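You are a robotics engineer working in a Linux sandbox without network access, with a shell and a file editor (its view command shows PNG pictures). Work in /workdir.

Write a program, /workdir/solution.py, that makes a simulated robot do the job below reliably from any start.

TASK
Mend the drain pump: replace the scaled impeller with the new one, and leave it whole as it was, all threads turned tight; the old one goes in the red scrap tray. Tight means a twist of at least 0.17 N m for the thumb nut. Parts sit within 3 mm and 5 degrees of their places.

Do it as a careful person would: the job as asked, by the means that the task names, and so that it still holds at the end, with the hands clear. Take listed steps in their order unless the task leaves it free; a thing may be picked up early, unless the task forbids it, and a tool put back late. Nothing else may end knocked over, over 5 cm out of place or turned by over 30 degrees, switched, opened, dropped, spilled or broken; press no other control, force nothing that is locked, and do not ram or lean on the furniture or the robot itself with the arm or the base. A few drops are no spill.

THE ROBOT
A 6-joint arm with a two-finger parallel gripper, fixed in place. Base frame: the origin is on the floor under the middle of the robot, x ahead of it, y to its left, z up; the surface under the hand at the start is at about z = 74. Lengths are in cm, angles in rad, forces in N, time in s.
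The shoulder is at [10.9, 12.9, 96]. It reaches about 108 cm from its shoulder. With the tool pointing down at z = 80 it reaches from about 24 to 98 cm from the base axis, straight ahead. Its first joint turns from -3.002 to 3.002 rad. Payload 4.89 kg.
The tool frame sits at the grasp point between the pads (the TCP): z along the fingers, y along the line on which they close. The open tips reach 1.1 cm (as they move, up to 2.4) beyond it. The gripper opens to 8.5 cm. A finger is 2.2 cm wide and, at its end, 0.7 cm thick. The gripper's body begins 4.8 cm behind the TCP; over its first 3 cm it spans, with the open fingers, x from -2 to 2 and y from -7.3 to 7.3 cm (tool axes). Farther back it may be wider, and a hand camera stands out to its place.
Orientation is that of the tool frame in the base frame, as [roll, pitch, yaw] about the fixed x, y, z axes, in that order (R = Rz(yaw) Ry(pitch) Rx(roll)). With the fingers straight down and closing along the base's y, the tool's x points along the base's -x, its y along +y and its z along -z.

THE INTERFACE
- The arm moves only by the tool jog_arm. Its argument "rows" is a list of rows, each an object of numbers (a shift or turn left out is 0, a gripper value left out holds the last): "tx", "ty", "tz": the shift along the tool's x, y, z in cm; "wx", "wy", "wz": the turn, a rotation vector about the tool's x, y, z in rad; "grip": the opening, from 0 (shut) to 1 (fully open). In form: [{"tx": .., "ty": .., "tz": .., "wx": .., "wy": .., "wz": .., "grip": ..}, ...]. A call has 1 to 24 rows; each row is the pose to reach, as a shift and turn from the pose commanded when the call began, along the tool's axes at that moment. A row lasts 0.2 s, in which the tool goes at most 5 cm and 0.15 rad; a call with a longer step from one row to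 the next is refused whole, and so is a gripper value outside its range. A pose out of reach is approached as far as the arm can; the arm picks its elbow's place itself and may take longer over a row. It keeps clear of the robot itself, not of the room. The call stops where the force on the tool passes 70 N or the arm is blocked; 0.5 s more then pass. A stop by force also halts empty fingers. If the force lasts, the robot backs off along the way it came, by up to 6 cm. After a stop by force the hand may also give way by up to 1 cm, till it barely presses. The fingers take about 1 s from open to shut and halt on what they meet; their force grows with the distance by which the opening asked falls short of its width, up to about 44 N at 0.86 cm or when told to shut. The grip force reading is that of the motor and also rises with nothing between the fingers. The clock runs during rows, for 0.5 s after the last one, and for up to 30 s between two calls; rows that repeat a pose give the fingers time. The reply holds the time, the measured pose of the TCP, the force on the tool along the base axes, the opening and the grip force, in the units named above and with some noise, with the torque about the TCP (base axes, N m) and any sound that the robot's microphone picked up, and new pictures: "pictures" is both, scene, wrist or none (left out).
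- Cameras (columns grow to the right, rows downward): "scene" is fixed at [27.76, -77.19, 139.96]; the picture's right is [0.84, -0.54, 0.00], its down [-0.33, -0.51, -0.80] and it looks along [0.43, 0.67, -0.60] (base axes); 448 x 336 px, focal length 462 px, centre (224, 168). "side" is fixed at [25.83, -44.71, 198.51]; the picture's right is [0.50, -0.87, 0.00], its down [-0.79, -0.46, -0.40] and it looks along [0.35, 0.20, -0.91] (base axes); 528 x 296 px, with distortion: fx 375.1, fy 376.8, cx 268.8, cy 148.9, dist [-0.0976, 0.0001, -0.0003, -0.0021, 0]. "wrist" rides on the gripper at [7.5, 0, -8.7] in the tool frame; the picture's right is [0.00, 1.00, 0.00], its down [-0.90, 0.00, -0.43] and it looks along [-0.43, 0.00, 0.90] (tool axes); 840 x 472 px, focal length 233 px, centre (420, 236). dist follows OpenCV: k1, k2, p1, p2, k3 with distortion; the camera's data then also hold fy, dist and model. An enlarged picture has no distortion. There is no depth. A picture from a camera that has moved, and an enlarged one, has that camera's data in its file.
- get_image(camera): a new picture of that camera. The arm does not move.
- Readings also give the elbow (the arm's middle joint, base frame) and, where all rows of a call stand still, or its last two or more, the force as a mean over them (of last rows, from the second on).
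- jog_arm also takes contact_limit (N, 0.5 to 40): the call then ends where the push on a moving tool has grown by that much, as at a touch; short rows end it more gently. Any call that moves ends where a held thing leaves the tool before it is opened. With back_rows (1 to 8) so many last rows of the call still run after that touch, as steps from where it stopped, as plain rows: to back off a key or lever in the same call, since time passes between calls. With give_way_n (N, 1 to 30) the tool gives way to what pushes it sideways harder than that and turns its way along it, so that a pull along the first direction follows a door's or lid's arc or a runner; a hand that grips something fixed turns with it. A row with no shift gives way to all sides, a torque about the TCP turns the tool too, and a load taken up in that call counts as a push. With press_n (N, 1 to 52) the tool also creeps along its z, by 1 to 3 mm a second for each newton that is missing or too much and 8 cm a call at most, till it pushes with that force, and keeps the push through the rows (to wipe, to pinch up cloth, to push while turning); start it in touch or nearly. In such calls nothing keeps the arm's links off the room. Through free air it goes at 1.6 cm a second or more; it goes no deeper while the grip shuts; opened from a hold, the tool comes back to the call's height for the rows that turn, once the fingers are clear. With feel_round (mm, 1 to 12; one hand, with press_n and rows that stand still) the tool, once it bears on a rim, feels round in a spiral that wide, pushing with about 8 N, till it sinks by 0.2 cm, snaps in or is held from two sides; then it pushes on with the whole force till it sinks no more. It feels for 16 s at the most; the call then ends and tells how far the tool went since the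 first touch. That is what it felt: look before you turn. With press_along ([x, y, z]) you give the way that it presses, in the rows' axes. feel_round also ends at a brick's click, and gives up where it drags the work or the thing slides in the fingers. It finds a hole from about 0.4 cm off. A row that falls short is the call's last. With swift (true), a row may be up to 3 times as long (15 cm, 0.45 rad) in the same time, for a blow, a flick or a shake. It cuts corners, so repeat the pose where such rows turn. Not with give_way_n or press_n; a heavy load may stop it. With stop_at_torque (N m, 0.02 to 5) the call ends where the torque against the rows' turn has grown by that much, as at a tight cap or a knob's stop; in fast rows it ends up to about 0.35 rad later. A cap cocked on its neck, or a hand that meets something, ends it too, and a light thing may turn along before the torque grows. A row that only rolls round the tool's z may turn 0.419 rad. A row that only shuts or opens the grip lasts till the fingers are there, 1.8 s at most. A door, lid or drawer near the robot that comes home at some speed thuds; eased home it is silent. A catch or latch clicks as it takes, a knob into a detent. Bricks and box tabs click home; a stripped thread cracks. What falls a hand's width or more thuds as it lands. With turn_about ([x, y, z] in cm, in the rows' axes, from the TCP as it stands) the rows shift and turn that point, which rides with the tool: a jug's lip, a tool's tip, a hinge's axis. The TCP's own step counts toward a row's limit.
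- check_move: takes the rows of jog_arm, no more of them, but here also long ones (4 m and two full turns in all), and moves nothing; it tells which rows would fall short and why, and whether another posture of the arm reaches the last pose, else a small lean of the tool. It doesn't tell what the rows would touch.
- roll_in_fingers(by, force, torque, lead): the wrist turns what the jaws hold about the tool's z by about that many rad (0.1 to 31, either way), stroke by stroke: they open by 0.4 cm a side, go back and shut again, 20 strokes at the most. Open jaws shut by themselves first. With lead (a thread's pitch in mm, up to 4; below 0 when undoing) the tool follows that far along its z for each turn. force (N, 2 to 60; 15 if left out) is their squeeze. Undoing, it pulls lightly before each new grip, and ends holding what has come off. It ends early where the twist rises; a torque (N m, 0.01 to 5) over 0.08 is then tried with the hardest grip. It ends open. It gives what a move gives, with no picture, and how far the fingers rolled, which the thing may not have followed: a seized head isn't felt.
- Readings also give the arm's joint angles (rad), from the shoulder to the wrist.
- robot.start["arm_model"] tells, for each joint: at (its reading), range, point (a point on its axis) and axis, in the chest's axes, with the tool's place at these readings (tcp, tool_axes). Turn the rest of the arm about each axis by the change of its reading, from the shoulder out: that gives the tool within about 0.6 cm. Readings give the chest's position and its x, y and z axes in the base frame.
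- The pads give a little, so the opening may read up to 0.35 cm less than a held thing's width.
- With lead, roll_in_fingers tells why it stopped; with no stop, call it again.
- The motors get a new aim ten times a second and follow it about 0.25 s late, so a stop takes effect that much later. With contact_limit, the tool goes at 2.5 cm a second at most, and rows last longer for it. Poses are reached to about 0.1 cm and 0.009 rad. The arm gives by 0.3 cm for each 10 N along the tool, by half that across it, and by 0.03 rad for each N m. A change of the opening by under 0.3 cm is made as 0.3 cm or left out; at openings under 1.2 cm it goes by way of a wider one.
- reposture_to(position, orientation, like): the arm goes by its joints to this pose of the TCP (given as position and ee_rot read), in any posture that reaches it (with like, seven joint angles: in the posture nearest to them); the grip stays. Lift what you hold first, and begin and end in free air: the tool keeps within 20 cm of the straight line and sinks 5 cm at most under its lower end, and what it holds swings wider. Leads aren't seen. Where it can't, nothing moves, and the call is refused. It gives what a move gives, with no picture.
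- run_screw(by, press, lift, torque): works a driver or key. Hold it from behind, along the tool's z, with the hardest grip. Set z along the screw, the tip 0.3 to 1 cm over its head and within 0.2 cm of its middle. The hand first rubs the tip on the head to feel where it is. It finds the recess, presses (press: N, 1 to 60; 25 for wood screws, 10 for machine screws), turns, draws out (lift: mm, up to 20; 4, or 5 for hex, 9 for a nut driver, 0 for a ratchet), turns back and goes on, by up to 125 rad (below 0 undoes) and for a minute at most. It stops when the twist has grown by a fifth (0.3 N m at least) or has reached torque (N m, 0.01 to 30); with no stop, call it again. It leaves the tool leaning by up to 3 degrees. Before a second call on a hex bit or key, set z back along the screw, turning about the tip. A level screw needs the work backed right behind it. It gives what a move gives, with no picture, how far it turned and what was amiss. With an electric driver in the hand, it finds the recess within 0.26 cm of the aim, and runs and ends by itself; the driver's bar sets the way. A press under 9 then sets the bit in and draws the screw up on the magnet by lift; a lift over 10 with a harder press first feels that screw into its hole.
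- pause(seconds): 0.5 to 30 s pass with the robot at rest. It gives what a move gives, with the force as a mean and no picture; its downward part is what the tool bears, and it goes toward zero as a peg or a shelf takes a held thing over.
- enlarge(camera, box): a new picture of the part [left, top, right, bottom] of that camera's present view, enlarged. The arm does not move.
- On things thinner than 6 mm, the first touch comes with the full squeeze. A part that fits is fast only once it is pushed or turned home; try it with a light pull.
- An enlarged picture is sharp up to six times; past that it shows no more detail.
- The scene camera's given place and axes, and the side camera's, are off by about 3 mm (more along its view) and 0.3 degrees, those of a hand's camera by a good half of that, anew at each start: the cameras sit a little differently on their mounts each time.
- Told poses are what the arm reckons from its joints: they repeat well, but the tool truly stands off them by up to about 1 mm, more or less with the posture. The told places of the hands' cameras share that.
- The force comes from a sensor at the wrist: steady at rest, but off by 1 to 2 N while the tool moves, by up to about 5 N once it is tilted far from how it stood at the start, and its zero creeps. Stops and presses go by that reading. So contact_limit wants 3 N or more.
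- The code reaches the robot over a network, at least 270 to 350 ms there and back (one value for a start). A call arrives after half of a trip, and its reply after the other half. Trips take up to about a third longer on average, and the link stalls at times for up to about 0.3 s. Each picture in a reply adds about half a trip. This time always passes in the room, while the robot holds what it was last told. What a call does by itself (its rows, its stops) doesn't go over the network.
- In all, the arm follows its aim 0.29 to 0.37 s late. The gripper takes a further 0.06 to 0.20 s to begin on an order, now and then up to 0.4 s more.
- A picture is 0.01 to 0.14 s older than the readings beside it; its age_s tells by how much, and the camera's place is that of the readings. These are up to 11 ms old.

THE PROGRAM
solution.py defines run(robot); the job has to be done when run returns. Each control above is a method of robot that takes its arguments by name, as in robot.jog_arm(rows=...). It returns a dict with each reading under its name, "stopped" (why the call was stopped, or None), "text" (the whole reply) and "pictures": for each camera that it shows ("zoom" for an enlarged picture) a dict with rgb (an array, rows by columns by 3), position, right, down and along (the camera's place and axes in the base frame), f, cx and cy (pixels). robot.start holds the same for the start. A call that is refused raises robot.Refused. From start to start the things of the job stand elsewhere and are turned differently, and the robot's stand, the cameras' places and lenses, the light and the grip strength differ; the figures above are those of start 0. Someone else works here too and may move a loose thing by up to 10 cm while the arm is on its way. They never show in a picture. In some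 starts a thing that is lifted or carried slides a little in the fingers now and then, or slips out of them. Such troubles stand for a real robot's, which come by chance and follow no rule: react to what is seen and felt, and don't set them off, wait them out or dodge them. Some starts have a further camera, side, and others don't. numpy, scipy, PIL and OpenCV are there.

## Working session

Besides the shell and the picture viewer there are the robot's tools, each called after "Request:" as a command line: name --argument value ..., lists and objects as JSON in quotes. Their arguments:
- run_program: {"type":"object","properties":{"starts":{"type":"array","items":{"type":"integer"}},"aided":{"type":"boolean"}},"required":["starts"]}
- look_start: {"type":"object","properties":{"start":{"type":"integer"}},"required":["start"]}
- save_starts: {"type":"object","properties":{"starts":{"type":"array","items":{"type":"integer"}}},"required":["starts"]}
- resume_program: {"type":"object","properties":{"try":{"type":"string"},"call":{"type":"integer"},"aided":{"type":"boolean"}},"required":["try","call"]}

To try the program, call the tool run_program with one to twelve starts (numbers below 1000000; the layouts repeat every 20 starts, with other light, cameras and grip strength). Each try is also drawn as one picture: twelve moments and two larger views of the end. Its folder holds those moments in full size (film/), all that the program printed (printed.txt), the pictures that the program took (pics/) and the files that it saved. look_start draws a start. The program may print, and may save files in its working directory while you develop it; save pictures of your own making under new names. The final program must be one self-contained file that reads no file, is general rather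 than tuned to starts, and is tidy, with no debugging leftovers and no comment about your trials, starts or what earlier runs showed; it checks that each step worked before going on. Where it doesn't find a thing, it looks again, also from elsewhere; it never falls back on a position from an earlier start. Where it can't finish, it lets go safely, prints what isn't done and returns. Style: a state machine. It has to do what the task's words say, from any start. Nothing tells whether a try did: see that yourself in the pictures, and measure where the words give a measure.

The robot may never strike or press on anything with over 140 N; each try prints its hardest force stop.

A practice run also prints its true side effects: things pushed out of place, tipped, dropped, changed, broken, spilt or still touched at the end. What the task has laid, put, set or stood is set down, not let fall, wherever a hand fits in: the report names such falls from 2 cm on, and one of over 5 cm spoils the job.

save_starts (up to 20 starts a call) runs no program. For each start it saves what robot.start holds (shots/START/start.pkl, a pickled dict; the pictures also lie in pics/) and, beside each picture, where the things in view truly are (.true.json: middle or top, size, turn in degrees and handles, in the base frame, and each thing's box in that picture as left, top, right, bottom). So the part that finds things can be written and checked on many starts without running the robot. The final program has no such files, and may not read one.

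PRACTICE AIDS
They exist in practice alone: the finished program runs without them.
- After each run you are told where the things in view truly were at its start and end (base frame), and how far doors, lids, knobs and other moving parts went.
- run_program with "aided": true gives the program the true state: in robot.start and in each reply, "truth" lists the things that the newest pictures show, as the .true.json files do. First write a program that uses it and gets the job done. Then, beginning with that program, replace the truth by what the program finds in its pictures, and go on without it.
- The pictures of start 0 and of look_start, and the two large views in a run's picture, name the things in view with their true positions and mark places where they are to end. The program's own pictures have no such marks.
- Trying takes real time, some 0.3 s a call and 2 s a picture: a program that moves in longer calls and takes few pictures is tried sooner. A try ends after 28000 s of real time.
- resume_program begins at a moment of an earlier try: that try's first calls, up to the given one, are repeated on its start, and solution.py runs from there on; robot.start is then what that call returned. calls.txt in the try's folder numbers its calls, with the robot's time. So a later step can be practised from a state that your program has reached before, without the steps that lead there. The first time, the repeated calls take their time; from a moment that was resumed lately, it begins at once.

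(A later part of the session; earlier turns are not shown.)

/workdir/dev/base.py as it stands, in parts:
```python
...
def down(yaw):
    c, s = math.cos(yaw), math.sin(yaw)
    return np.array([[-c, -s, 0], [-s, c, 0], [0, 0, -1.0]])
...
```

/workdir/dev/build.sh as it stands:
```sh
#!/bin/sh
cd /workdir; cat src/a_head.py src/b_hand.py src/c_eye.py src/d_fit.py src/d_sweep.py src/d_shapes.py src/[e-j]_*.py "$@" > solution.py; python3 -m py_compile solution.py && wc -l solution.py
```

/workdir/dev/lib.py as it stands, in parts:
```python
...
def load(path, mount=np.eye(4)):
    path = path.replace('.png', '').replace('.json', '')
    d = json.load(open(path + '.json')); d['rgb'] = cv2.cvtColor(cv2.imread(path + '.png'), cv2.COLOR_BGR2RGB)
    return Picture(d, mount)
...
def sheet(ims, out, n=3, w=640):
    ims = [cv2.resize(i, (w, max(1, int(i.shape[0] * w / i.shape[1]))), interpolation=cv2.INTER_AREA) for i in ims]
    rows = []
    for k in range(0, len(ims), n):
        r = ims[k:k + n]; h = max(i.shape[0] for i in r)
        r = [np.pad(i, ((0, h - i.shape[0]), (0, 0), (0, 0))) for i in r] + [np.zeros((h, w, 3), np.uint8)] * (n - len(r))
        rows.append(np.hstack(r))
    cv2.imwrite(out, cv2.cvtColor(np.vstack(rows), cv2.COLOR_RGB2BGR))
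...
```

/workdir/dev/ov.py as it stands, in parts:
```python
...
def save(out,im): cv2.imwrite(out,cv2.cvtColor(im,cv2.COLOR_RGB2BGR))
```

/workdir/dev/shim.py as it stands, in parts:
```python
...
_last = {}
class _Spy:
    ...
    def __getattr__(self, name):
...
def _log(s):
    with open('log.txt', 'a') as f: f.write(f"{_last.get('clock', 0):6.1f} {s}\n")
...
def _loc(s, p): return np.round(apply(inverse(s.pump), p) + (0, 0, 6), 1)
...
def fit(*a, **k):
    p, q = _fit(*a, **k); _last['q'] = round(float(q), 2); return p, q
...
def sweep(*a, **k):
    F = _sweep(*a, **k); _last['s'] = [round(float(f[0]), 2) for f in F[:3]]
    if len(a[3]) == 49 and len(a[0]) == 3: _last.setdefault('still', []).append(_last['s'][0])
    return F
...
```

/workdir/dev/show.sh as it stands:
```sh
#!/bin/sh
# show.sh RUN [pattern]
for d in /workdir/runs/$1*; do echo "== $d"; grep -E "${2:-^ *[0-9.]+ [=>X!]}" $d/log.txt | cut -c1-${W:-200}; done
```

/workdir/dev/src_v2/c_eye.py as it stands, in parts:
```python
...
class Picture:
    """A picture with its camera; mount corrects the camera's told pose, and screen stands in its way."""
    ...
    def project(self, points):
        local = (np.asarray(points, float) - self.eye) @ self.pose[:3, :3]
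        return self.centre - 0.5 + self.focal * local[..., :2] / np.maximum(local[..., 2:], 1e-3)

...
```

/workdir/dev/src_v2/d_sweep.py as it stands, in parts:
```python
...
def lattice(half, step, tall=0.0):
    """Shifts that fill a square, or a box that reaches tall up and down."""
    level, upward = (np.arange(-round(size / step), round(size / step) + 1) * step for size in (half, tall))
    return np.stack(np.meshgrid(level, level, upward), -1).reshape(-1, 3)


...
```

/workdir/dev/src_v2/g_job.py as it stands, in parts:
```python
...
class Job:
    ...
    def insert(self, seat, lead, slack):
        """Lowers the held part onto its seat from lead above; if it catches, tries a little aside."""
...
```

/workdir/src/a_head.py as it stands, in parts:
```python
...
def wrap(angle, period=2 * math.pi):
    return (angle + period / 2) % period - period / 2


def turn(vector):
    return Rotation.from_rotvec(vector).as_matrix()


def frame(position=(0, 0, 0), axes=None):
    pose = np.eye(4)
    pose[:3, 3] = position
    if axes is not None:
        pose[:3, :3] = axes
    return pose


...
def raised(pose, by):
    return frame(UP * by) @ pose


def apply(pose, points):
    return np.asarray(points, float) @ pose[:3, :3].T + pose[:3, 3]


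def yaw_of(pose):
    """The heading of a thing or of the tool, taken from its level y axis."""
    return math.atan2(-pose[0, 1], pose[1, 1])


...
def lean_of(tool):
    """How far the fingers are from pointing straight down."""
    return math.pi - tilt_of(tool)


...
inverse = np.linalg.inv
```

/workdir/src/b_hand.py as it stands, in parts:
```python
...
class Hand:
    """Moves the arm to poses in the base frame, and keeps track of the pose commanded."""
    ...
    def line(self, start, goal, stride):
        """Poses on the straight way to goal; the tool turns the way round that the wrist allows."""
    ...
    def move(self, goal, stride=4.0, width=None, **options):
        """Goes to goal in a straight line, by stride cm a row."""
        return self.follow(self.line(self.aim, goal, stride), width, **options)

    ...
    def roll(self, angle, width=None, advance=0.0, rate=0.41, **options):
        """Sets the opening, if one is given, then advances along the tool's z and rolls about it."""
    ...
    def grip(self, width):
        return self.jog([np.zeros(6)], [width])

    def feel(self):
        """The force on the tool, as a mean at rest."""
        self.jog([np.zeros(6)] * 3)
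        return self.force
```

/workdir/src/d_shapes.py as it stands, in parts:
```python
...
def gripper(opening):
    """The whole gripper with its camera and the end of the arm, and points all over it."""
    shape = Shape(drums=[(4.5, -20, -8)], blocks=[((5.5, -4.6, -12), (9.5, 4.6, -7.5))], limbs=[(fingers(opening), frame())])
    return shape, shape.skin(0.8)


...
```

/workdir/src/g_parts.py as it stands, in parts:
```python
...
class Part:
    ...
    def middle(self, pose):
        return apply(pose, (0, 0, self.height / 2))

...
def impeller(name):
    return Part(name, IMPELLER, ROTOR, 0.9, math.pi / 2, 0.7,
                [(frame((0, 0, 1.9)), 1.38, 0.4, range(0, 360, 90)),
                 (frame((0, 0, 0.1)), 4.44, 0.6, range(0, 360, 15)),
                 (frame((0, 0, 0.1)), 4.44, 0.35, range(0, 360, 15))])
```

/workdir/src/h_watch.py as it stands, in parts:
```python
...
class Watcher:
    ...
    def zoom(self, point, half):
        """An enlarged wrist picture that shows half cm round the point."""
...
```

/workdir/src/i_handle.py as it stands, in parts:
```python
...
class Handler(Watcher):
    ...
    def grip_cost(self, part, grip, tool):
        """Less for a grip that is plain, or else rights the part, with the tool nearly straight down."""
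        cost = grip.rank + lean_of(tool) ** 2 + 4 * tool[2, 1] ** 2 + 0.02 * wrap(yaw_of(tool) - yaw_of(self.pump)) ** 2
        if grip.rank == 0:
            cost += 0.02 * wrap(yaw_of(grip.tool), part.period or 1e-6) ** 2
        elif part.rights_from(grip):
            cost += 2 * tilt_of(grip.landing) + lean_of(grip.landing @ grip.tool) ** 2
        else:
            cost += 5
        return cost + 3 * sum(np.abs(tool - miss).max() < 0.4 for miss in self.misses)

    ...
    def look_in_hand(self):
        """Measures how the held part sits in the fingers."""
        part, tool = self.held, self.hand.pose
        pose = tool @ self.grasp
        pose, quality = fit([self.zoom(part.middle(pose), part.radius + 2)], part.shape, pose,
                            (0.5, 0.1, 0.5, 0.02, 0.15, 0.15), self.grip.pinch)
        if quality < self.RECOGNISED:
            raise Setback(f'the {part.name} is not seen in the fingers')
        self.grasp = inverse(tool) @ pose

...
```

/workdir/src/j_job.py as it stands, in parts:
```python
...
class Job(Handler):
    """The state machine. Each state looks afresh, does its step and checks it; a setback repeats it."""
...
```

```bash
cd /workdir && grep -nE '#(26[7-9]|27[0-8]) ' runs/020_start0/log.txt | cut -c1-220; sed -n 266,280p runs/020_start0/calls.txt | cut -c1-200; ls runs/020_start0 runs/020_start0/pics | head -30; ls runs/020_start0/pics | wc -l; du -sh runs; df -h . | tail -1
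```

```text
256: 537.1 = take_stock #267 still=[0.66, 0.63, 0.67, 0.63] tray=[ 0.9 16.9  0.4] [[-0.1, -0.2, 0.0]]
257: 537.1 = best_grip #268 thumb nut rank=0.0 w=2.48 open=3.9 clear=True lean=0 slope=0.00 land=0
258: 542.7   #269 jog_ 14  p=[55.34, -38.1, 84.7] q6=-0.876 F=[-0.4, 0.1, 0.6] Tz=0.01 o=3.88 
259: 542.7 = recognise #270 thumb nut q=0.9 at=[-12.   -9.    2.2] err=[-0.04 -0.08  0.  ] dyaw=0.0 tilt=0.0/0
260: 544.6   #271 jog_ 1  p=[55.38, -38.11, 83.24] q6=-0.876 F=[0.0, 0.1, 1.0] Tz=0.02 o=3.88 
261: 545.8 ! #272 jog_ 1  p=[55.35, -38.11, 83.15] q6=-0.88 F=[-0.1, 0.7, 0.9] Tz=0.03 o=3.88 heard: thud
262: 548.5   #273 jog_ 8 {'contact_limit': 8} p=[55.35, -38.11, 79.63] q6=-0.88 F=[0.0, 0.4, 0.9] Tz=0.01 o=3.88 
263: 549.7   #274 jog_ 1  p=[55.35, -38.12, 79.63] q6=-0.88 F=[0.05, 0.28, 0.91] Tz=0.01 o=3.88 
264: 550.9   #275 jog_ 1  p=[55.35, -38.11, 79.63] q6=-0.88 F=[0.2, 0.5, 0.8] Tz=0.02 o=3.88 
265: 552.8   #276 jog_ 1  p=[55.35, -38.12, 79.63] q6=-0.88 F=[0.02, 0.29, 0.9] Tz=0.02 o=0.0 
268: 554.6   #277 jog_ 1  p=[55.35, -38.11, 79.63] q6=-0.88 F=[0.06, 0.32, 0.91] Tz=0.02 o=3.67 
269: 556.8   #278 jog_ 6  p=[55.34, -38.08, 84.67] q6=-0.88 F=[0.0, 0.5, 0.2] Tz=-0.01 o=3.67 
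266 537.1 s jog_arm
267 537.5 s get_image
268 539.0 s check_move
269 542.7 s jog_arm
270 543.1 s enlarge
271 544.6 s jog_arm
272 545.8 s jog_arm
273 548.5 s jog_arm
274 549.7 s jog_arm
275 550.9 s jog_arm
276 552.8 s jog_arm
277 554.6 s jog_arm
278 556.8 s jog_arm
279 558.6 s jog_arm
280 561.8 s jog_arm
runs/020_start0:
calls.txt
film
film.png
log.txt
pics
printed.txt
solution.py

runs/020_start0/pics:
000_scene.json
000_scene.png
000_side.json
000_side.png
000_wrist.json
000_wrist.png
001_wrist.json
001_wrist.png
002_scene.json
002_scene.png
005_wrist.json
005_wrist.png
008_zoom.json
008_zoom.png
011_zoom.json
011_zoom.png
014_zoom.json
014_zoom.png
016_zoom.json
016_zoom.png
170
836M	runs
/dev/vda        252G  2.4G   79G   3% /
```

```bash
cd /workdir && python3 - <<'EOF'
import sys; sys.path.insert(0,'dev')
from lib import *
import glob
fs=sorted(glob.glob('runs/020_start0/pics/2[6-9]*.png'))
print([f.split('/')[-1] for f in fs])
sel=[f for f in fs if any(k in f for k in ('265_','270_','283_','289_'))]
sheet([cv2.cvtColor(cv2.imread(f),cv2.COLOR_BGR2RGB) for f in sel],'/tmp/a.png',n=2,w=700)
EOF
```

```text
['267_zoom.png', '270_wrist.png', '272_wrist.png', '274_wrist.png', '277_zoom.png', '290_zoom.png']
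```

View /tmp/a.png

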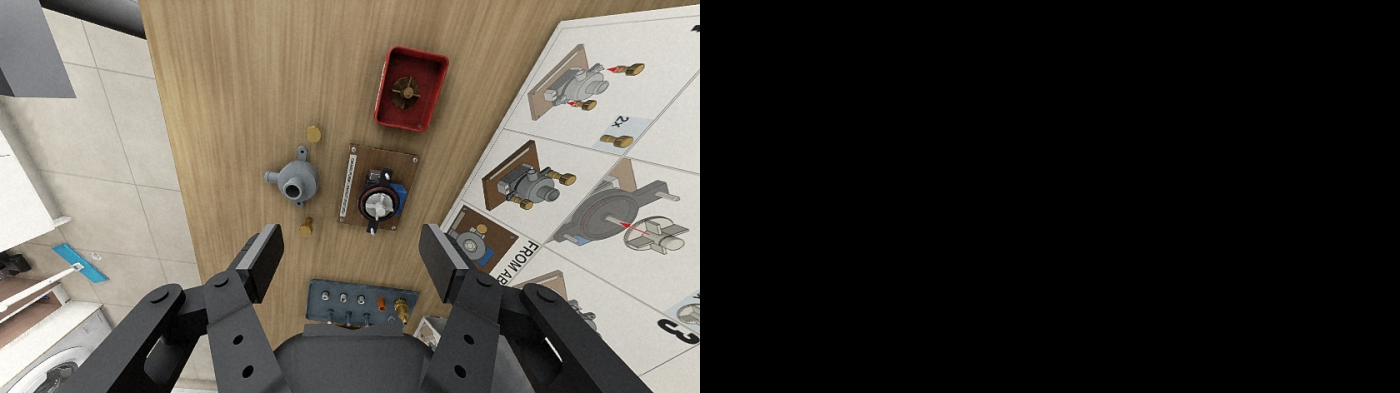

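```bash
cd /workdir && ls runs/020_start0/pics/*.png | sed 's/.*\///' | tr '\n' ' ' | cut -c500-1200; cat runs/020_start0/pics/290_zoom.json | head -c 600
```

```text
224_zoom.png 232_zoom.png 235_wrist.png 238_wrist.png 240_wrist.png 243_zoom.png 255_zoom.png 267_zoom.png 270_wrist.png 272_wrist.png 274_wrist.png 277_zoom.png 290_zoom.png 302_zoom.png 305_wrist.png 307_wrist.png 309_wrist.png 312_zoom.png 324_wrist.png 326_wrist.png 328_wrist.png 331_zoom.png 333_zoom.png 335_zoom.png 337_zoom.png 339_zoom.png 342_zoom.png 346_zoom.png 363_zoom.png 372_zoom.png 375_wrist.png 377_wrist.png 380_wrist.png 383_zoom.png 398_zoom.png 409_zoom.png 449_zoom.png 452_wrist.png 454_wrist.png 457_wrist.png 460_zoom.png 469_zoom.png 479_zoom.png 519_zoom.png 549_wrist.png 551_wrist.png 553_wrist.png 555_zoom.png 
{"position": [60.01, -31.05, 97.65], "right": [-0.2635, 0.9647, 0.0017], "down": [0.87, 0.2368, 0.4324], "along": [0.4168, 0.1154, -0.9016], "f": 400.4, "cx": 419.1, "cy": 185.4, "age_s": 0.023}
```

```bash
cd /workdir && python3 - <<'EOF'
import sys; sys.path.insert(0,'dev')
from lib import *
sheet([cv2.cvtColor(cv2.imread(f'runs/020_start0/pics/{n}.png'),cv2.COLOR_BGR2RGB) for n in ('307_wrist','312_zoom','326_wrist','339_zoom')],'/tmp/a.png',n=2,w=600)
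EOF
```

```text
(no output)
```

View /tmp/a.png

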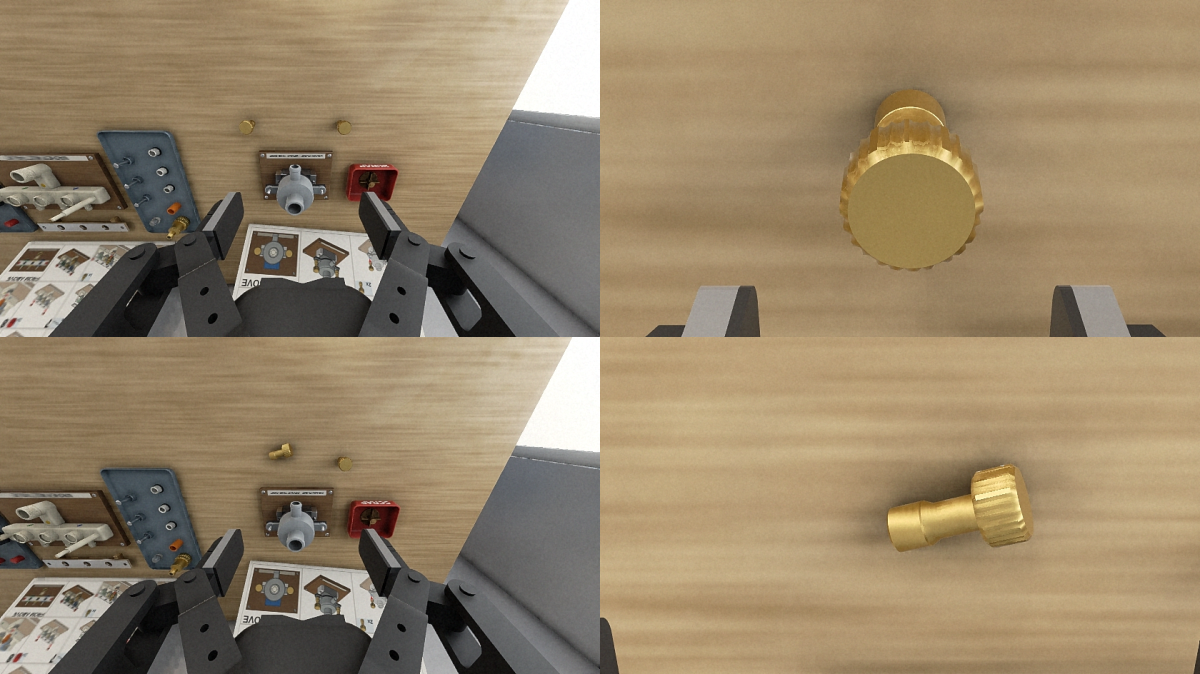

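```bash
cd /workdir && W=170 dev/show.sh 020_ 'look_in_hand'; cat dev/spec.py | head -40
```

```text
== /workdir/runs/020_start0
 159.5 = look_in_hand #68 thumb nut q=0.91 slid=[ 0.07 -0.06  0.05] [ 0.1 -0.1  0. ] err=[ 0.02 -0.04  0.05] dyaw=0.0 tilt=0.2/0
 280.6 = look_in_hand #115 thumb nut q=0.89 slid=[ 0.02 -0.05 -0.01] [ 0.1 -0.   0. ] err=[ 0.   -0.02  0.  ] dyaw=0.0 tilt=0.3/0
 335.7 = look_in_hand #149 housing q=0.78 slid=[ 0.1  -0.03 -0.11] [ 0.1 -0.3  0. ] err=[ 0.04 -0.01 -0.02] dyaw=0.0 tilt=0.1/0
 396.3 = look_in_hand #187 scaled impeller q=0.67 slid=[ 0.   -0.05 -0.17] [ 0.9  1.7 -0.7] err=[ 0.04 -0.11 -0.16] dyaw=0.9 tilt=1.7/0
 447.1 = look_in_hand #216 new impeller q=0.7 slid=[-0.08  0.04  0.11] [-0.8 -0.5  8.4] err=[-0.06 -0.1   0.12] dyaw=0.3 tilt=0.9/0
 506.5 = look_in_hand #249 housing q=0.75 slid=[-0.02 -0.04  0.03] [-0.   0.1 -0.2] err=[-0.03 -0.05  0.04] dyaw=0.1 tilt=0.0/0
 652.0 = look_in_hand #317 thumb nut q=0.9 slid=[-0.4   0.05  0.09] [-0.2  4.6 -0.5] err=[ 0.16 -0.16  0.01] dyaw=0.0 tilt=4.7/1
 709.2 = look_in_hand #351 thumb nut q=0.9 slid=[-0.04  0.01  0.13] [-0.8  0.2 -0.2] err=[-0.01 -0.04  0.03] dyaw=0.0 tilt=0.8/1
 863.2 = look_in_hand #418 thumb nut q=0.86 slid=[-0.04  0.04  0.03] [1.2 0.2 0. ] err=[ 0.01 -0.12 -0.01] dyaw=0.0 tilt=1.1/1
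== /workdir/runs/020_start11
 157.6 = look_in_hand #68 thumb nut q=0.9 slid=[ 0.03 -0.08  0.  ] [ 0.2 -1.   0. ] err=[ 0.09 -0.04 -0.01] dyaw=0.0 tilt=1.3/1
 282.6 = look_in_hand #120 thumb nut q=0.89 slid=[ 0.04 -0.07 -0.2 ] [ 0.2 -0.1  0. ] err=[ 0.06 -0.1  -0.02] dyaw=0.0 tilt=0.3/0
 335.3 = look_in_hand #154 housing q=0.76 slid=[ 0.23 -0.03 -0.17] [ 0.6 -2.8 -0.2] err=[ 0.07  0.01 -0.13] dyaw=-0.3 tilt=2.9/3
 390.3 = look_in_hand #189 scaled impeller q=0.64 slid=[ 0.08 -0.1  -0.12] [-0.8 -0.4 -1.1] err=[ 0.05  0.   -0.03] dyaw=-0.0 tilt=0.9/0
 444.6 = look_in_hand #223 new impeller q=0.72 slid=[-0.14 -0.07  0.02] [-0.2  1.5  0.5] err=[ 0.06 -0.04 -0.01] dyaw=1.2 tilt=1.4/0
 503.3 = look_in_hand #254 housing q=0.72 slid=[-0.12 -0.07  0.02] [ 0.2  0.4 -0. ] err=[-0.02 -0.06 -0.03] dyaw=0.4 tilt=0.2/0
 624.9 = look_in_hand #320 thumb nut q=0.95 slid=[-0.51  0.04 -0.17] [-0.3  5.8 -0.1] err=[0.24 0.09 0.08] dyaw=0.0 tilt=5.5/0
 680.5 = look_in_hand #354 thumb nut q=0.89 slid=[ 0.05  0.02 -0.04] [-1.   0.6 -0.4] err=[ 0.06 -0.01 -0.06] dyaw=0.0 tilt=1.2/1
 833.7 = look_in_hand #425 thumb nut q=0.88 slid=[-0.08 -0.02 -0.01] [ 0.8  0.  -0.1] err=[ 0.07 -0.05  0.01] dyaw=0.0 tilt=0.7/1
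== /workdir/runs/020_start7
 158.5 = look_in_hand #69 thumb nut q=0.86 slid=[ 0.14 -0.02 -0.12] [-0.1  0.2  0. ] err=[-0.07 -0.1   0.04] dyaw=0.0 tilt=0.4/1
 284.1 = look_in_hand #122 thumb nut q=0.82 slid=[ 0.08 -0.03 -0.02] [ 0.  -0.1  0. ] err=[-0.02 -0.09  0.05] dyaw=0.0 tilt=0.3/0
 337.4 = look_in_hand #156 housing q=0.74 slid=[ 0.05  0.04 -0.05] [ 0.3  0.2 -0. ] err=[-0.05 -0.07 -0.08] dyaw=-0.0 tilt=0.3/0
 393.2 = look_in_hand #192 scaled impeller q=0.7 slid=[ 0.08 -0.01  0.  ] [ 0.2 -0.4 -1.8] err=[-0.05 -0.09 -0.03] dyaw=-0.7 tilt=0.8/0
 448.0 = look_in_hand #226 new impeller q=0.72 slid=[-0.04  0.05  0.14] [-0.5 -0.3  0.3] err=[-0.05  0.02  0.11] dyaw=0.6 tilt=0.7/0
 525.0 = look_in_hand #271 housing q=0.7 slid=[-0.   -0.05 -0.02] [-0.   0.3  0.1] err=[-0.05 -0.04 -0.02] dyaw=0.0 tilt=0.5/0
 580.9 = look_in_hand #306 thumb nut q=0.9 slid=[-0.01  0.01  0.13] [ 0.6  0.1 -0. ] err=[-0.07 -0.05  0.11] dyaw=0.0 tilt=0.4/0
 734.5 = look_in_hand #376 thumb nut q=0.85 slid=[ 0.   -0.01  0.06] [-0.2  0.1 -0.5] err=[-0.06 -0.11  0.04] dyaw=0.0 tilt=0.5/0
exec(open('/workdir/dev/lib.py').read())
import time
def spectrum(views, rs, zs, xy=(0,0), solid=None):
    out=np.zeros((len(zs),len(rs)))
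    a=np.linspace(0,2*np.pi,120,endpoint=False); o=np.c_[np.cos(a),np.sin(a),0*a]; t=np.cross(UP,o)
    for pic,pose in views:
        gx=cv2.Sobel(pic.fine,cv2.CV_32F,1,0)/8; gy=cv2.Sobel(pic.fine,cv2.CV_32F,0,1)/8
        for i,z in enumerate(zs):
            P=np.array([xy[0],xy[1],z])+rs[:,None,None]*o
            px=pic.project(apply(pose,P)); d=pic.project(apply(pose,P+0.01*t))-px; d/=np.linalg.norm(d,axis=2,keepdims=True)
            X=sample(gx,px); Y=sample(gy,px)
            n=np.linalg.norm(X*d[...,1:]-Y*d[...,:1],axis=2); tt=np.linalg.norm(X*d[...,:1]+Y*d[...,1:],axis=2)
            s=np.maximum(n-tt,0); out[i]+=(s/(s+3*pic.grain)).mean(1)
    return out/len(views)
def peaks(S,rs,zs,n=12):
    from scipy.ndimage import maximum_filter
    m=(S==maximum_filter(S,(9,7))); ij=np.argwhere(m); v=S[m]; k=np.argsort(-v)[:n]
    return [(round(float(zs[ij[i,0]]),2),round(float(rs[ij[i,1]]),2),round(float(v[i]),2)) for i in k]
def linespec(views,mk,As,Bs):
    out=np.zeros((len(Bs),len(As)))
    for pic,pose in views:
        gx=cv2.Sobel(pic.fine,cv2.CV_32F,1,0)/8; gy=cv2.Sobel(pic.fine,cv2.CV_32F,0,1)/8
        for i,b in enumerate(Bs):
            L=np.array([mk(a,b) for a in As],float)  # A, nlines,2,3
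            s=np.linspace(0,1,20)[:,None]; P=(L[:,:,None,0]*(1-s)+L[:,:,None,1]*s).reshape(len(As),-1,3); t=(L[:,:,None,1]-L[:,:,None,0]+0*s).reshape(len(As),-1,3)
            px=pic.project(apply(pose,P)); d=pic.project(apply(pose,P+0.01*t))-px; d/=np.linalg.norm(d,axis=2,keepdims=True)
            X=sample(gx,px); Y=sample(gy,px)
            n=np.linalg.norm(X*d[...,1:]-Y*d[...,:1],axis=2); tt=np.linalg.norm(X*d[...,:1]+Y*d[...,1:],axis=2)
            s=np.maximum(n-tt,0); out[i]+=(s/(s+3*pic.grain)).mean(1)
    return out/len(views)

CAM=frame((7.5,0,-8.7),Rotation.from_matrix(np.array([[0,1,0],[-0.9026,0,-0.4306],[-0.4306,0,0.9026]]).T).as_matrix())
```

```bash
cd /workdir && grep -E '#(16[89]|17[0-9]|18[0-2]) |measure_pump' runs/020_start7/log.txt | cut -c1-150; cat > /tmp/x.py <<'EOF'

def run(robot):
    print(list(robot.start))
    robot.start.setdefault('arm_model', {'point': [[6, 0, 0]]})
    hand = Hand(_Spy(robot))
    for k in range(14):
        hand.grip(0); hand.feel(); print(k * 5, hand.opening, hand.reply['ft_torque'][2], hand.force)
        hand.roll(math.radians(5), width=2.2)
    hand.grip(8.5)
    hand.move(raised(hand.aim, 6))
    for yaw in (0, 1.57):
        hand.roll(yaw)
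        s = Picture(robot.get_image(camera='scene')['pictures']['scene'])
        c = s.project(apply(hand.pose, (2, 0, -10)))
        z = robot.enlarge(camera='scene', box=[int(v) for v in np.clip(np.r_[c - 90, c + 90], 0, [448, 336] * 2)])['pictures']['zoom']
        np.save(f'tool{yaw}.npy', hand.pose)
EOF
dev/build.sh dev/shim.py /tmp/x.py
```

```text
  21.7 = measure_pump #15 True q=0.76 pump=[ 45.97 -62.4   80.  ] -90.0 mount=[ 0.1   0.12 -0.29] err=[-0.03 -0.1   0.03] dyaw=-0.0 tilt=0.0/0
 360.5   #169 jog_ 11  p=[41.09, -56.42, 100.05] q6=-1.047 F=[0.7, 0.0, -0.3] Tz=0.04 o=8.53 
 360.5 = take_stock #170 still=[0.71, 0.66, 0.7, 0.6, 0.55] tray=[ 0.9 16.9  0.4] [[-0.2, 0.0, 0.0]]
 360.5 = best_grip #171 scaled impeller rank=0.0 w=1.38 open=2.8 clear=True lean=0 slope=0.00 land=0
 365.9   #172 jog_ 12  p=[45.97, -62.49, 89.16] q6=0.391 F=[-0.1, -0.8, -0.2] Tz=0.03 o=2.76 
 365.9 = recognise #173 scaled impeller q=0.73 at=[-0.   0.   7.4] err=[-0.02 -0.1   0.  ] dyaw=0.8 tilt=0.0/0
 367.6   #174 jog_ 1  p=[46.01, -62.49, 87.75] q6=0.37 F=[-0.2, -0.6, 0.1] Tz=0.02 o=2.76 
 368.7   #175 jog_ 1  p=[45.99, -62.38, 87.72] q6=0.372 F=[0.6, -0.8, 0.3] Tz=0.04 o=2.76 
 369.9   #176 jog_ 1  p=[45.98, -62.38, 87.7] q6=0.38 F=[0.4, -0.9, 0.1] Tz=0.03 o=2.76 
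 371.1   #177 jog_ 1  p=[45.96, -62.38, 87.62] q6=0.368 F=[0.7, -1.0, 0.1] Tz=0.03 o=2.76 
 373.4   #178 jog_ 7 {'contact_limit': 8} p=[45.96, -62.45, 84.2] q6=0.374 F=[0.3, 0.0, 0.5] Tz=0.04 o=2.76 
 374.6   #179 jog_ 1  p=[45.96, -62.45, 84.21] q6=0.374 F=[0.08, -0.44, 0.19] Tz=0.03 o=2.76 
 375.8   #180 jog_ 1  p=[45.97, -62.44, 84.21] q6=0.377 F=[-0.1, -0.7, -0.5] Tz=0.05 o=2.76 
 377.0   #181 jog_ 1  p=[45.97, -62.44, 84.2] q6=0.377 F=[-0.2, -0.7, -0.4] Tz=0.05 o=2.76 
 378.1   #182 jog_ 1  p=[46.04, -62.33, 84.18] q6=0.368 F=[0.8, -0.4, -0.3] Tz=0.04 o=2.76 
1440 solution.py
```

Request:
resume_program --try "runs/020_start7" --call 181

```text
start 7: the program ran to its end; ended at 454 s after 50 calls; force stops 0; side effects: none; picture: runs/021_start7/film.png
truly, at the start (base frame, cm): new impeller middle [53.3, -40.7, 75.2], turned -148.0 degrees; pump housing middle [46.0, -61.1, 83.0], turned -180.0 degrees; thumb nut middle [51.2, -62.3, 82.8], turned -180.0 degrees; thumb nut middle [40.8, -62.3, 82.8], turned -180.0 degrees; scrap tray top [63.0, -63.3, 74.4], turned 180.0 degrees; steel plunger middle [9.2, -58.3, 76.1], turned 0.0 degrees; steel plunger middle [9.2, -63.3, 76.1], turned 0.0 degrees; steel plunger middle [9.2, -68.3, 76.1], turned 0.0 degrees; clamp bar middle [-10.0, -77.1, 75.6], turned 180.0 degrees; bar rest middle [-10.0, -77.1, 74.7], turned 180.0 degrees; grey seal tray middle [12.8, -65.8, 74.7], turned 180.0 degrees; rubber diaphragm middle [15.8, -56.3, 75.1], turned 0.0 degrees; rubber diaphragm middle [15.8, -60.9, 75.1], turned 0.0 degrees; mesh strainer middle [9.2, -75.3, 75.4], turned 0.0 degrees; rubber diaphragm middle [15.8, -65.5, 75.1], turned 0.0 degrees; flow limiter middle [15.8, -70.8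, 75.6], turned 0.0 degrees
truly, at the end (base frame, cm): new impeller middle [53.3, -40.7, 75.2], turned -148.0 degrees; pump housing middle [45.5, -46.5, 77.0], turned 180.0 degrees; thumb nut middle [55.0, -50.3, 76.2], turned -131.0 degrees; thumb nut middle [37.0, -50.3, 76.2], turned -125.0 degrees; scaled impeller middle [46.0, -62.3, 81.5], turned -180.0 degrees; scrap tray top [63.0, -63.3, 74.4], turned 180.0 degrees; drain pump leaflet middle [55.1, -81.1, 87.3], turned 177.0 degrees; red scrap tray middle [63.0, -63.3, 75.5], turned 180.0 degrees; rubber diaphragm middle [15.8, -60.9, 75.1], turned 0.0 degrees; rubber diaphragm middle [15.8, -65.5, 75.1], turned 0.0 degrees; rubber diaphragm middle [15.8, -56.3, 75.1], turned 0.0 degrees; flow limiter middle [15.8, -70.8, 75.6], turned 0.0 degrees; brass hose union middle [15.8, -76.0, 77.2], turned 0.0 degrees; grey seal tray middle [12.8, -65.8, 74.7], turned 180.0 degrees; steel plunger middle [9.2, -63.3, 76.1], turned 0.0 degrees; steel plunger middle [9.2, -58.3, 76.1], turned 0.0 degrees
['stopped', 'text', 'clock', 'position', 'ee_rot', 'contact_force', 'ft_torque', 'opening', 'grip_force', 'joint angles', 'elbow', "joints allow a turn about the tool's z of", 'chest position', 'chest axes', 'pictures', 'arm_model']
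0 1.4 0.03 [0.27 0.95 0.44]
5 1.4 0.03 [0.62 0.57 0.31]
10 1.36 0.03 [0.41 0.09 0.61]
15 1.4 0.03 [0.7  0.33 0.26]
20 1.4 0.06 [0.24 0.   0.22]
25 1.4 0.03 [0.29 0.24 0.25]
30 1.4 0.03 [0.17 0.47 0.11]
35 1.4 0.03 [0.24 0.05 0.67]
40 1.4 0.03 [0.22 0.39 0.39]
45 1.36 0.02 [0.43 0.51 0.12]
50 1.4 0.03 [ 0.87  0.84 -0.35]
55 1.4 0.03 [0.55 0.58 0.39]
60 1.4 0.03 [0.96 0.88 0.32]
65 1.4 0.02 [0.71 0.74 0.19]
```

```bash
cd /workdir && ls runs/021_start7/pics/*.png | tail -5 && python3 - <<'EOF'
import sys; sys.path.insert(0,'dev')
from lib import *
import glob, itertools
fs=sorted(glob.glob('runs/021_start7/pics/*zoom.png'))[-2:]
ims=[]
for f,y in zip(fs,('0','1.57')):
    p=load(f); T=np.load(f'runs/021_start7/tool{y}.npy')
    im=np.clip(255*(p.rgb/255)**0.5,0,255).astype(np.uint8); s=2; im=cv2.resize(im,None,fx=s,fy=s)
    for low,high,col in [((5.5,-4.6,-12),(9.5,4.6,-7.5),(255,0,0)),((-2,-7.3,-8),(2,7.3,-4.5),(0,255,0))]:
        C=np.array(list(itertools.product(*zip(low,high))))
        uv=(p.project(apply(T,C))+0.5)*s
        for i,j in itertools.combinations(range(8),2):
            if (C[i]!=C[j]).sum()==1: cv2.line(im,tuple(uv[i].astype(int)),tuple(uv[j].astype(int)),col,1)
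    for z in (-8,-14,-20):
        a=np.linspace(0,6.3,40); uv=(p.project(apply(T,np.c_[4.5*np.cos(a),4.5*np.sin(a),0*a+z]))+0.5)*s
        cv2.polylines(im,[uv.astype(np.int32)],True,(0,255,255),1)
    ims.append(im)
sheet(ims,'/tmp/a.png',n=2,w=700)
EOF
```

```text
runs/021_start7/pics/268_scene.png
runs/021_start7/pics/269_zoom.png
runs/021_start7/pics/271_scene.png
runs/021_start7/pics/272_zoom.png
```

View /tmp/a.png

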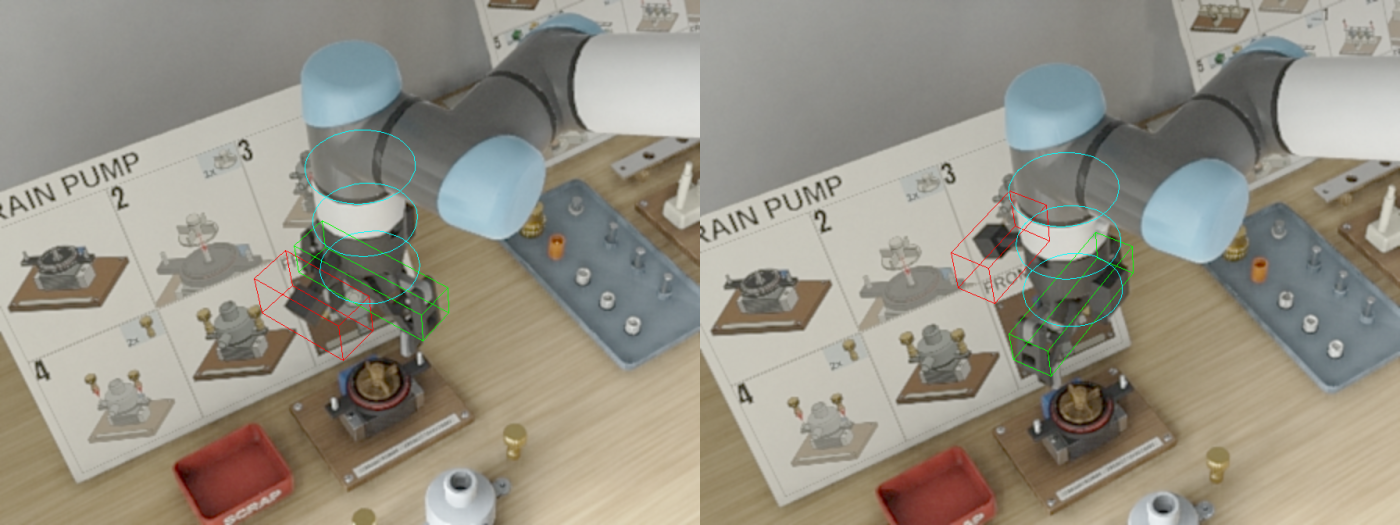

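```bash
cd /workdir && python3 - <<'EOF'
def sub(f,a,b):
    s=open(f).read(); assert a in s,(f,a); open(f,'w').write(s.replace(a,b))
sub('src/d_shapes.py',"((5.5, -4.6, -12), (9.5, 4.6, -7.5))","((4, -2.3, -12), (9.7, 2.3, -7.6))")
sub('src/g_parts.py',"1.38, 0.4, range(0, 360, 90))","1.4, 0.4, range(0, 360, 30))")
sub('src/i_handle.py','''        pose = tool @ self.grasp
        pose, quality = fit([self.zoom(part.middle(pose), part.radius + 2)], part.shape, pose,
                            (0.5, 0.1, 0.5, 0.02, 0.15, 0.15), self.grip.pinch)
''','''        pose, pinch = tool @ self.grasp, self.grip.pinch
        pictures = [self.zoom(part.middle(pose), part.radius + 2)]
        sight = apply(inverse(pose @ pinch), pictures[0].eye)
        sway = 0.15 if abs(sight[2]) < 0.92 * np.linalg.norm(sight) else 0.02   # end on, a tilt doesn't show
        slid = [pose @ pinch @ frame(axes=turn((0, y * sway, z * 0.15))) @ inverse(pinch)
                for y in np.arange(-2, 2.5, 0.5) for z in (np.arange(-2, 2.5, 0.5) if part.period else [0])]
        shifts = lattice(1.0, 0.1)[:, [0, 2, 1]] @ tool[:3, :3].T
        pose, quality = max((fit(pictures, part.shape, guess, (0.5, 0.1, 0.5, 0.02, sway, 0.15), pinch)
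                             for guess in (pose, sweep(pictures, part.shape, slid, shifts)[0][1])), key=lambda found: found[1])
''')
sub('src/i_handle.py','''        cost = grip.rank + lean_of(tool) ** 2 + 4 * tool[2, 1] ** 2 + 0.02 * wrap(yaw_of(tool) - yaw_of(self.pump)) ** 2
''','''        cost = grip.rank + lean_of(tool) ** 2 + 4 * tool[2, 1] ** 2 + max(0.0, -tool[2, 0])
        cost += 0.02 * wrap(yaw_of(tool) - yaw_of(self.pump)) ** 2
''')
sub('src/i_handle.py','with the tool nearly straight down."""','with little lean and the camera on top."""')
EOF
cat > dev/drop2.py <<'EOF'

# ---- test drops
_CHANCE = {'thumb nut': 0.3, 'housing': 0.55, 'scaled impeller': 0.6, 'new impeller': 0.6}
class _Dropper(_Spy):
    def __init__(self, robot):
        super().__init__(robot)
        self.rng = np.random.default_rng(int(robot.start['pictures']['wrist']['rgb'].mean() * 1e4) + 1)
        self.left = None; self.seen = set()
    def jog_arm(self, **kw):
        call = _Spy.__getattr__(self, 'jog_arm'); job = _last.get('job')
        part = job and job.held
        if not part: self.left = None; return call(**kw)
        key = (id(part), _last.get('state'))
        if key not in self.seen:
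            self.seen.add(key)
            if self.rng.random() < _CHANCE[part.name]: self.left = int(self.rng.integers(4, 42))
        rows = kw['rows']
        if self.left is None or len(kw) > 1 or any('grip' in r for r in rows): return call(**kw)
        if self.left >= len(rows): self.left -= len(rows); return call(**kw)
        rows = rows[:self.left + 2]
        for r in rows[max(0, self.left - 1):]: r['grip'] = min(1, (job.grip.width + 0.6) / 8.5)
        self.left = None
        call(rows=rows); r = call(rows=[dict(grip=0)])
        _log(f"! TEST DROP {part.name} at {_loc(job, r['position'])}")
        return {**r, 'stopped': 'test drop', 'text': 'is now the measured one'}
def _mark(name):
    f = getattr(Job, name)
    def g(self, *a): _last['state'] = (name, a); return f(self, *a)
    setattr(Job, name, g)
for _n in ('remove_nut', 'remove_housing', 'scrap_old', 'fit_new', 'fit_housing', 'fit_nut'): _mark(_n)
def run(robot):
    t = _time.time(); Job(_Dropper(robot)).run(); print('real', round(_time.time() - t))
EOF
dev/build.sh dev/shim.py dev/drop2.py
```

```text
1463 solution.py
```

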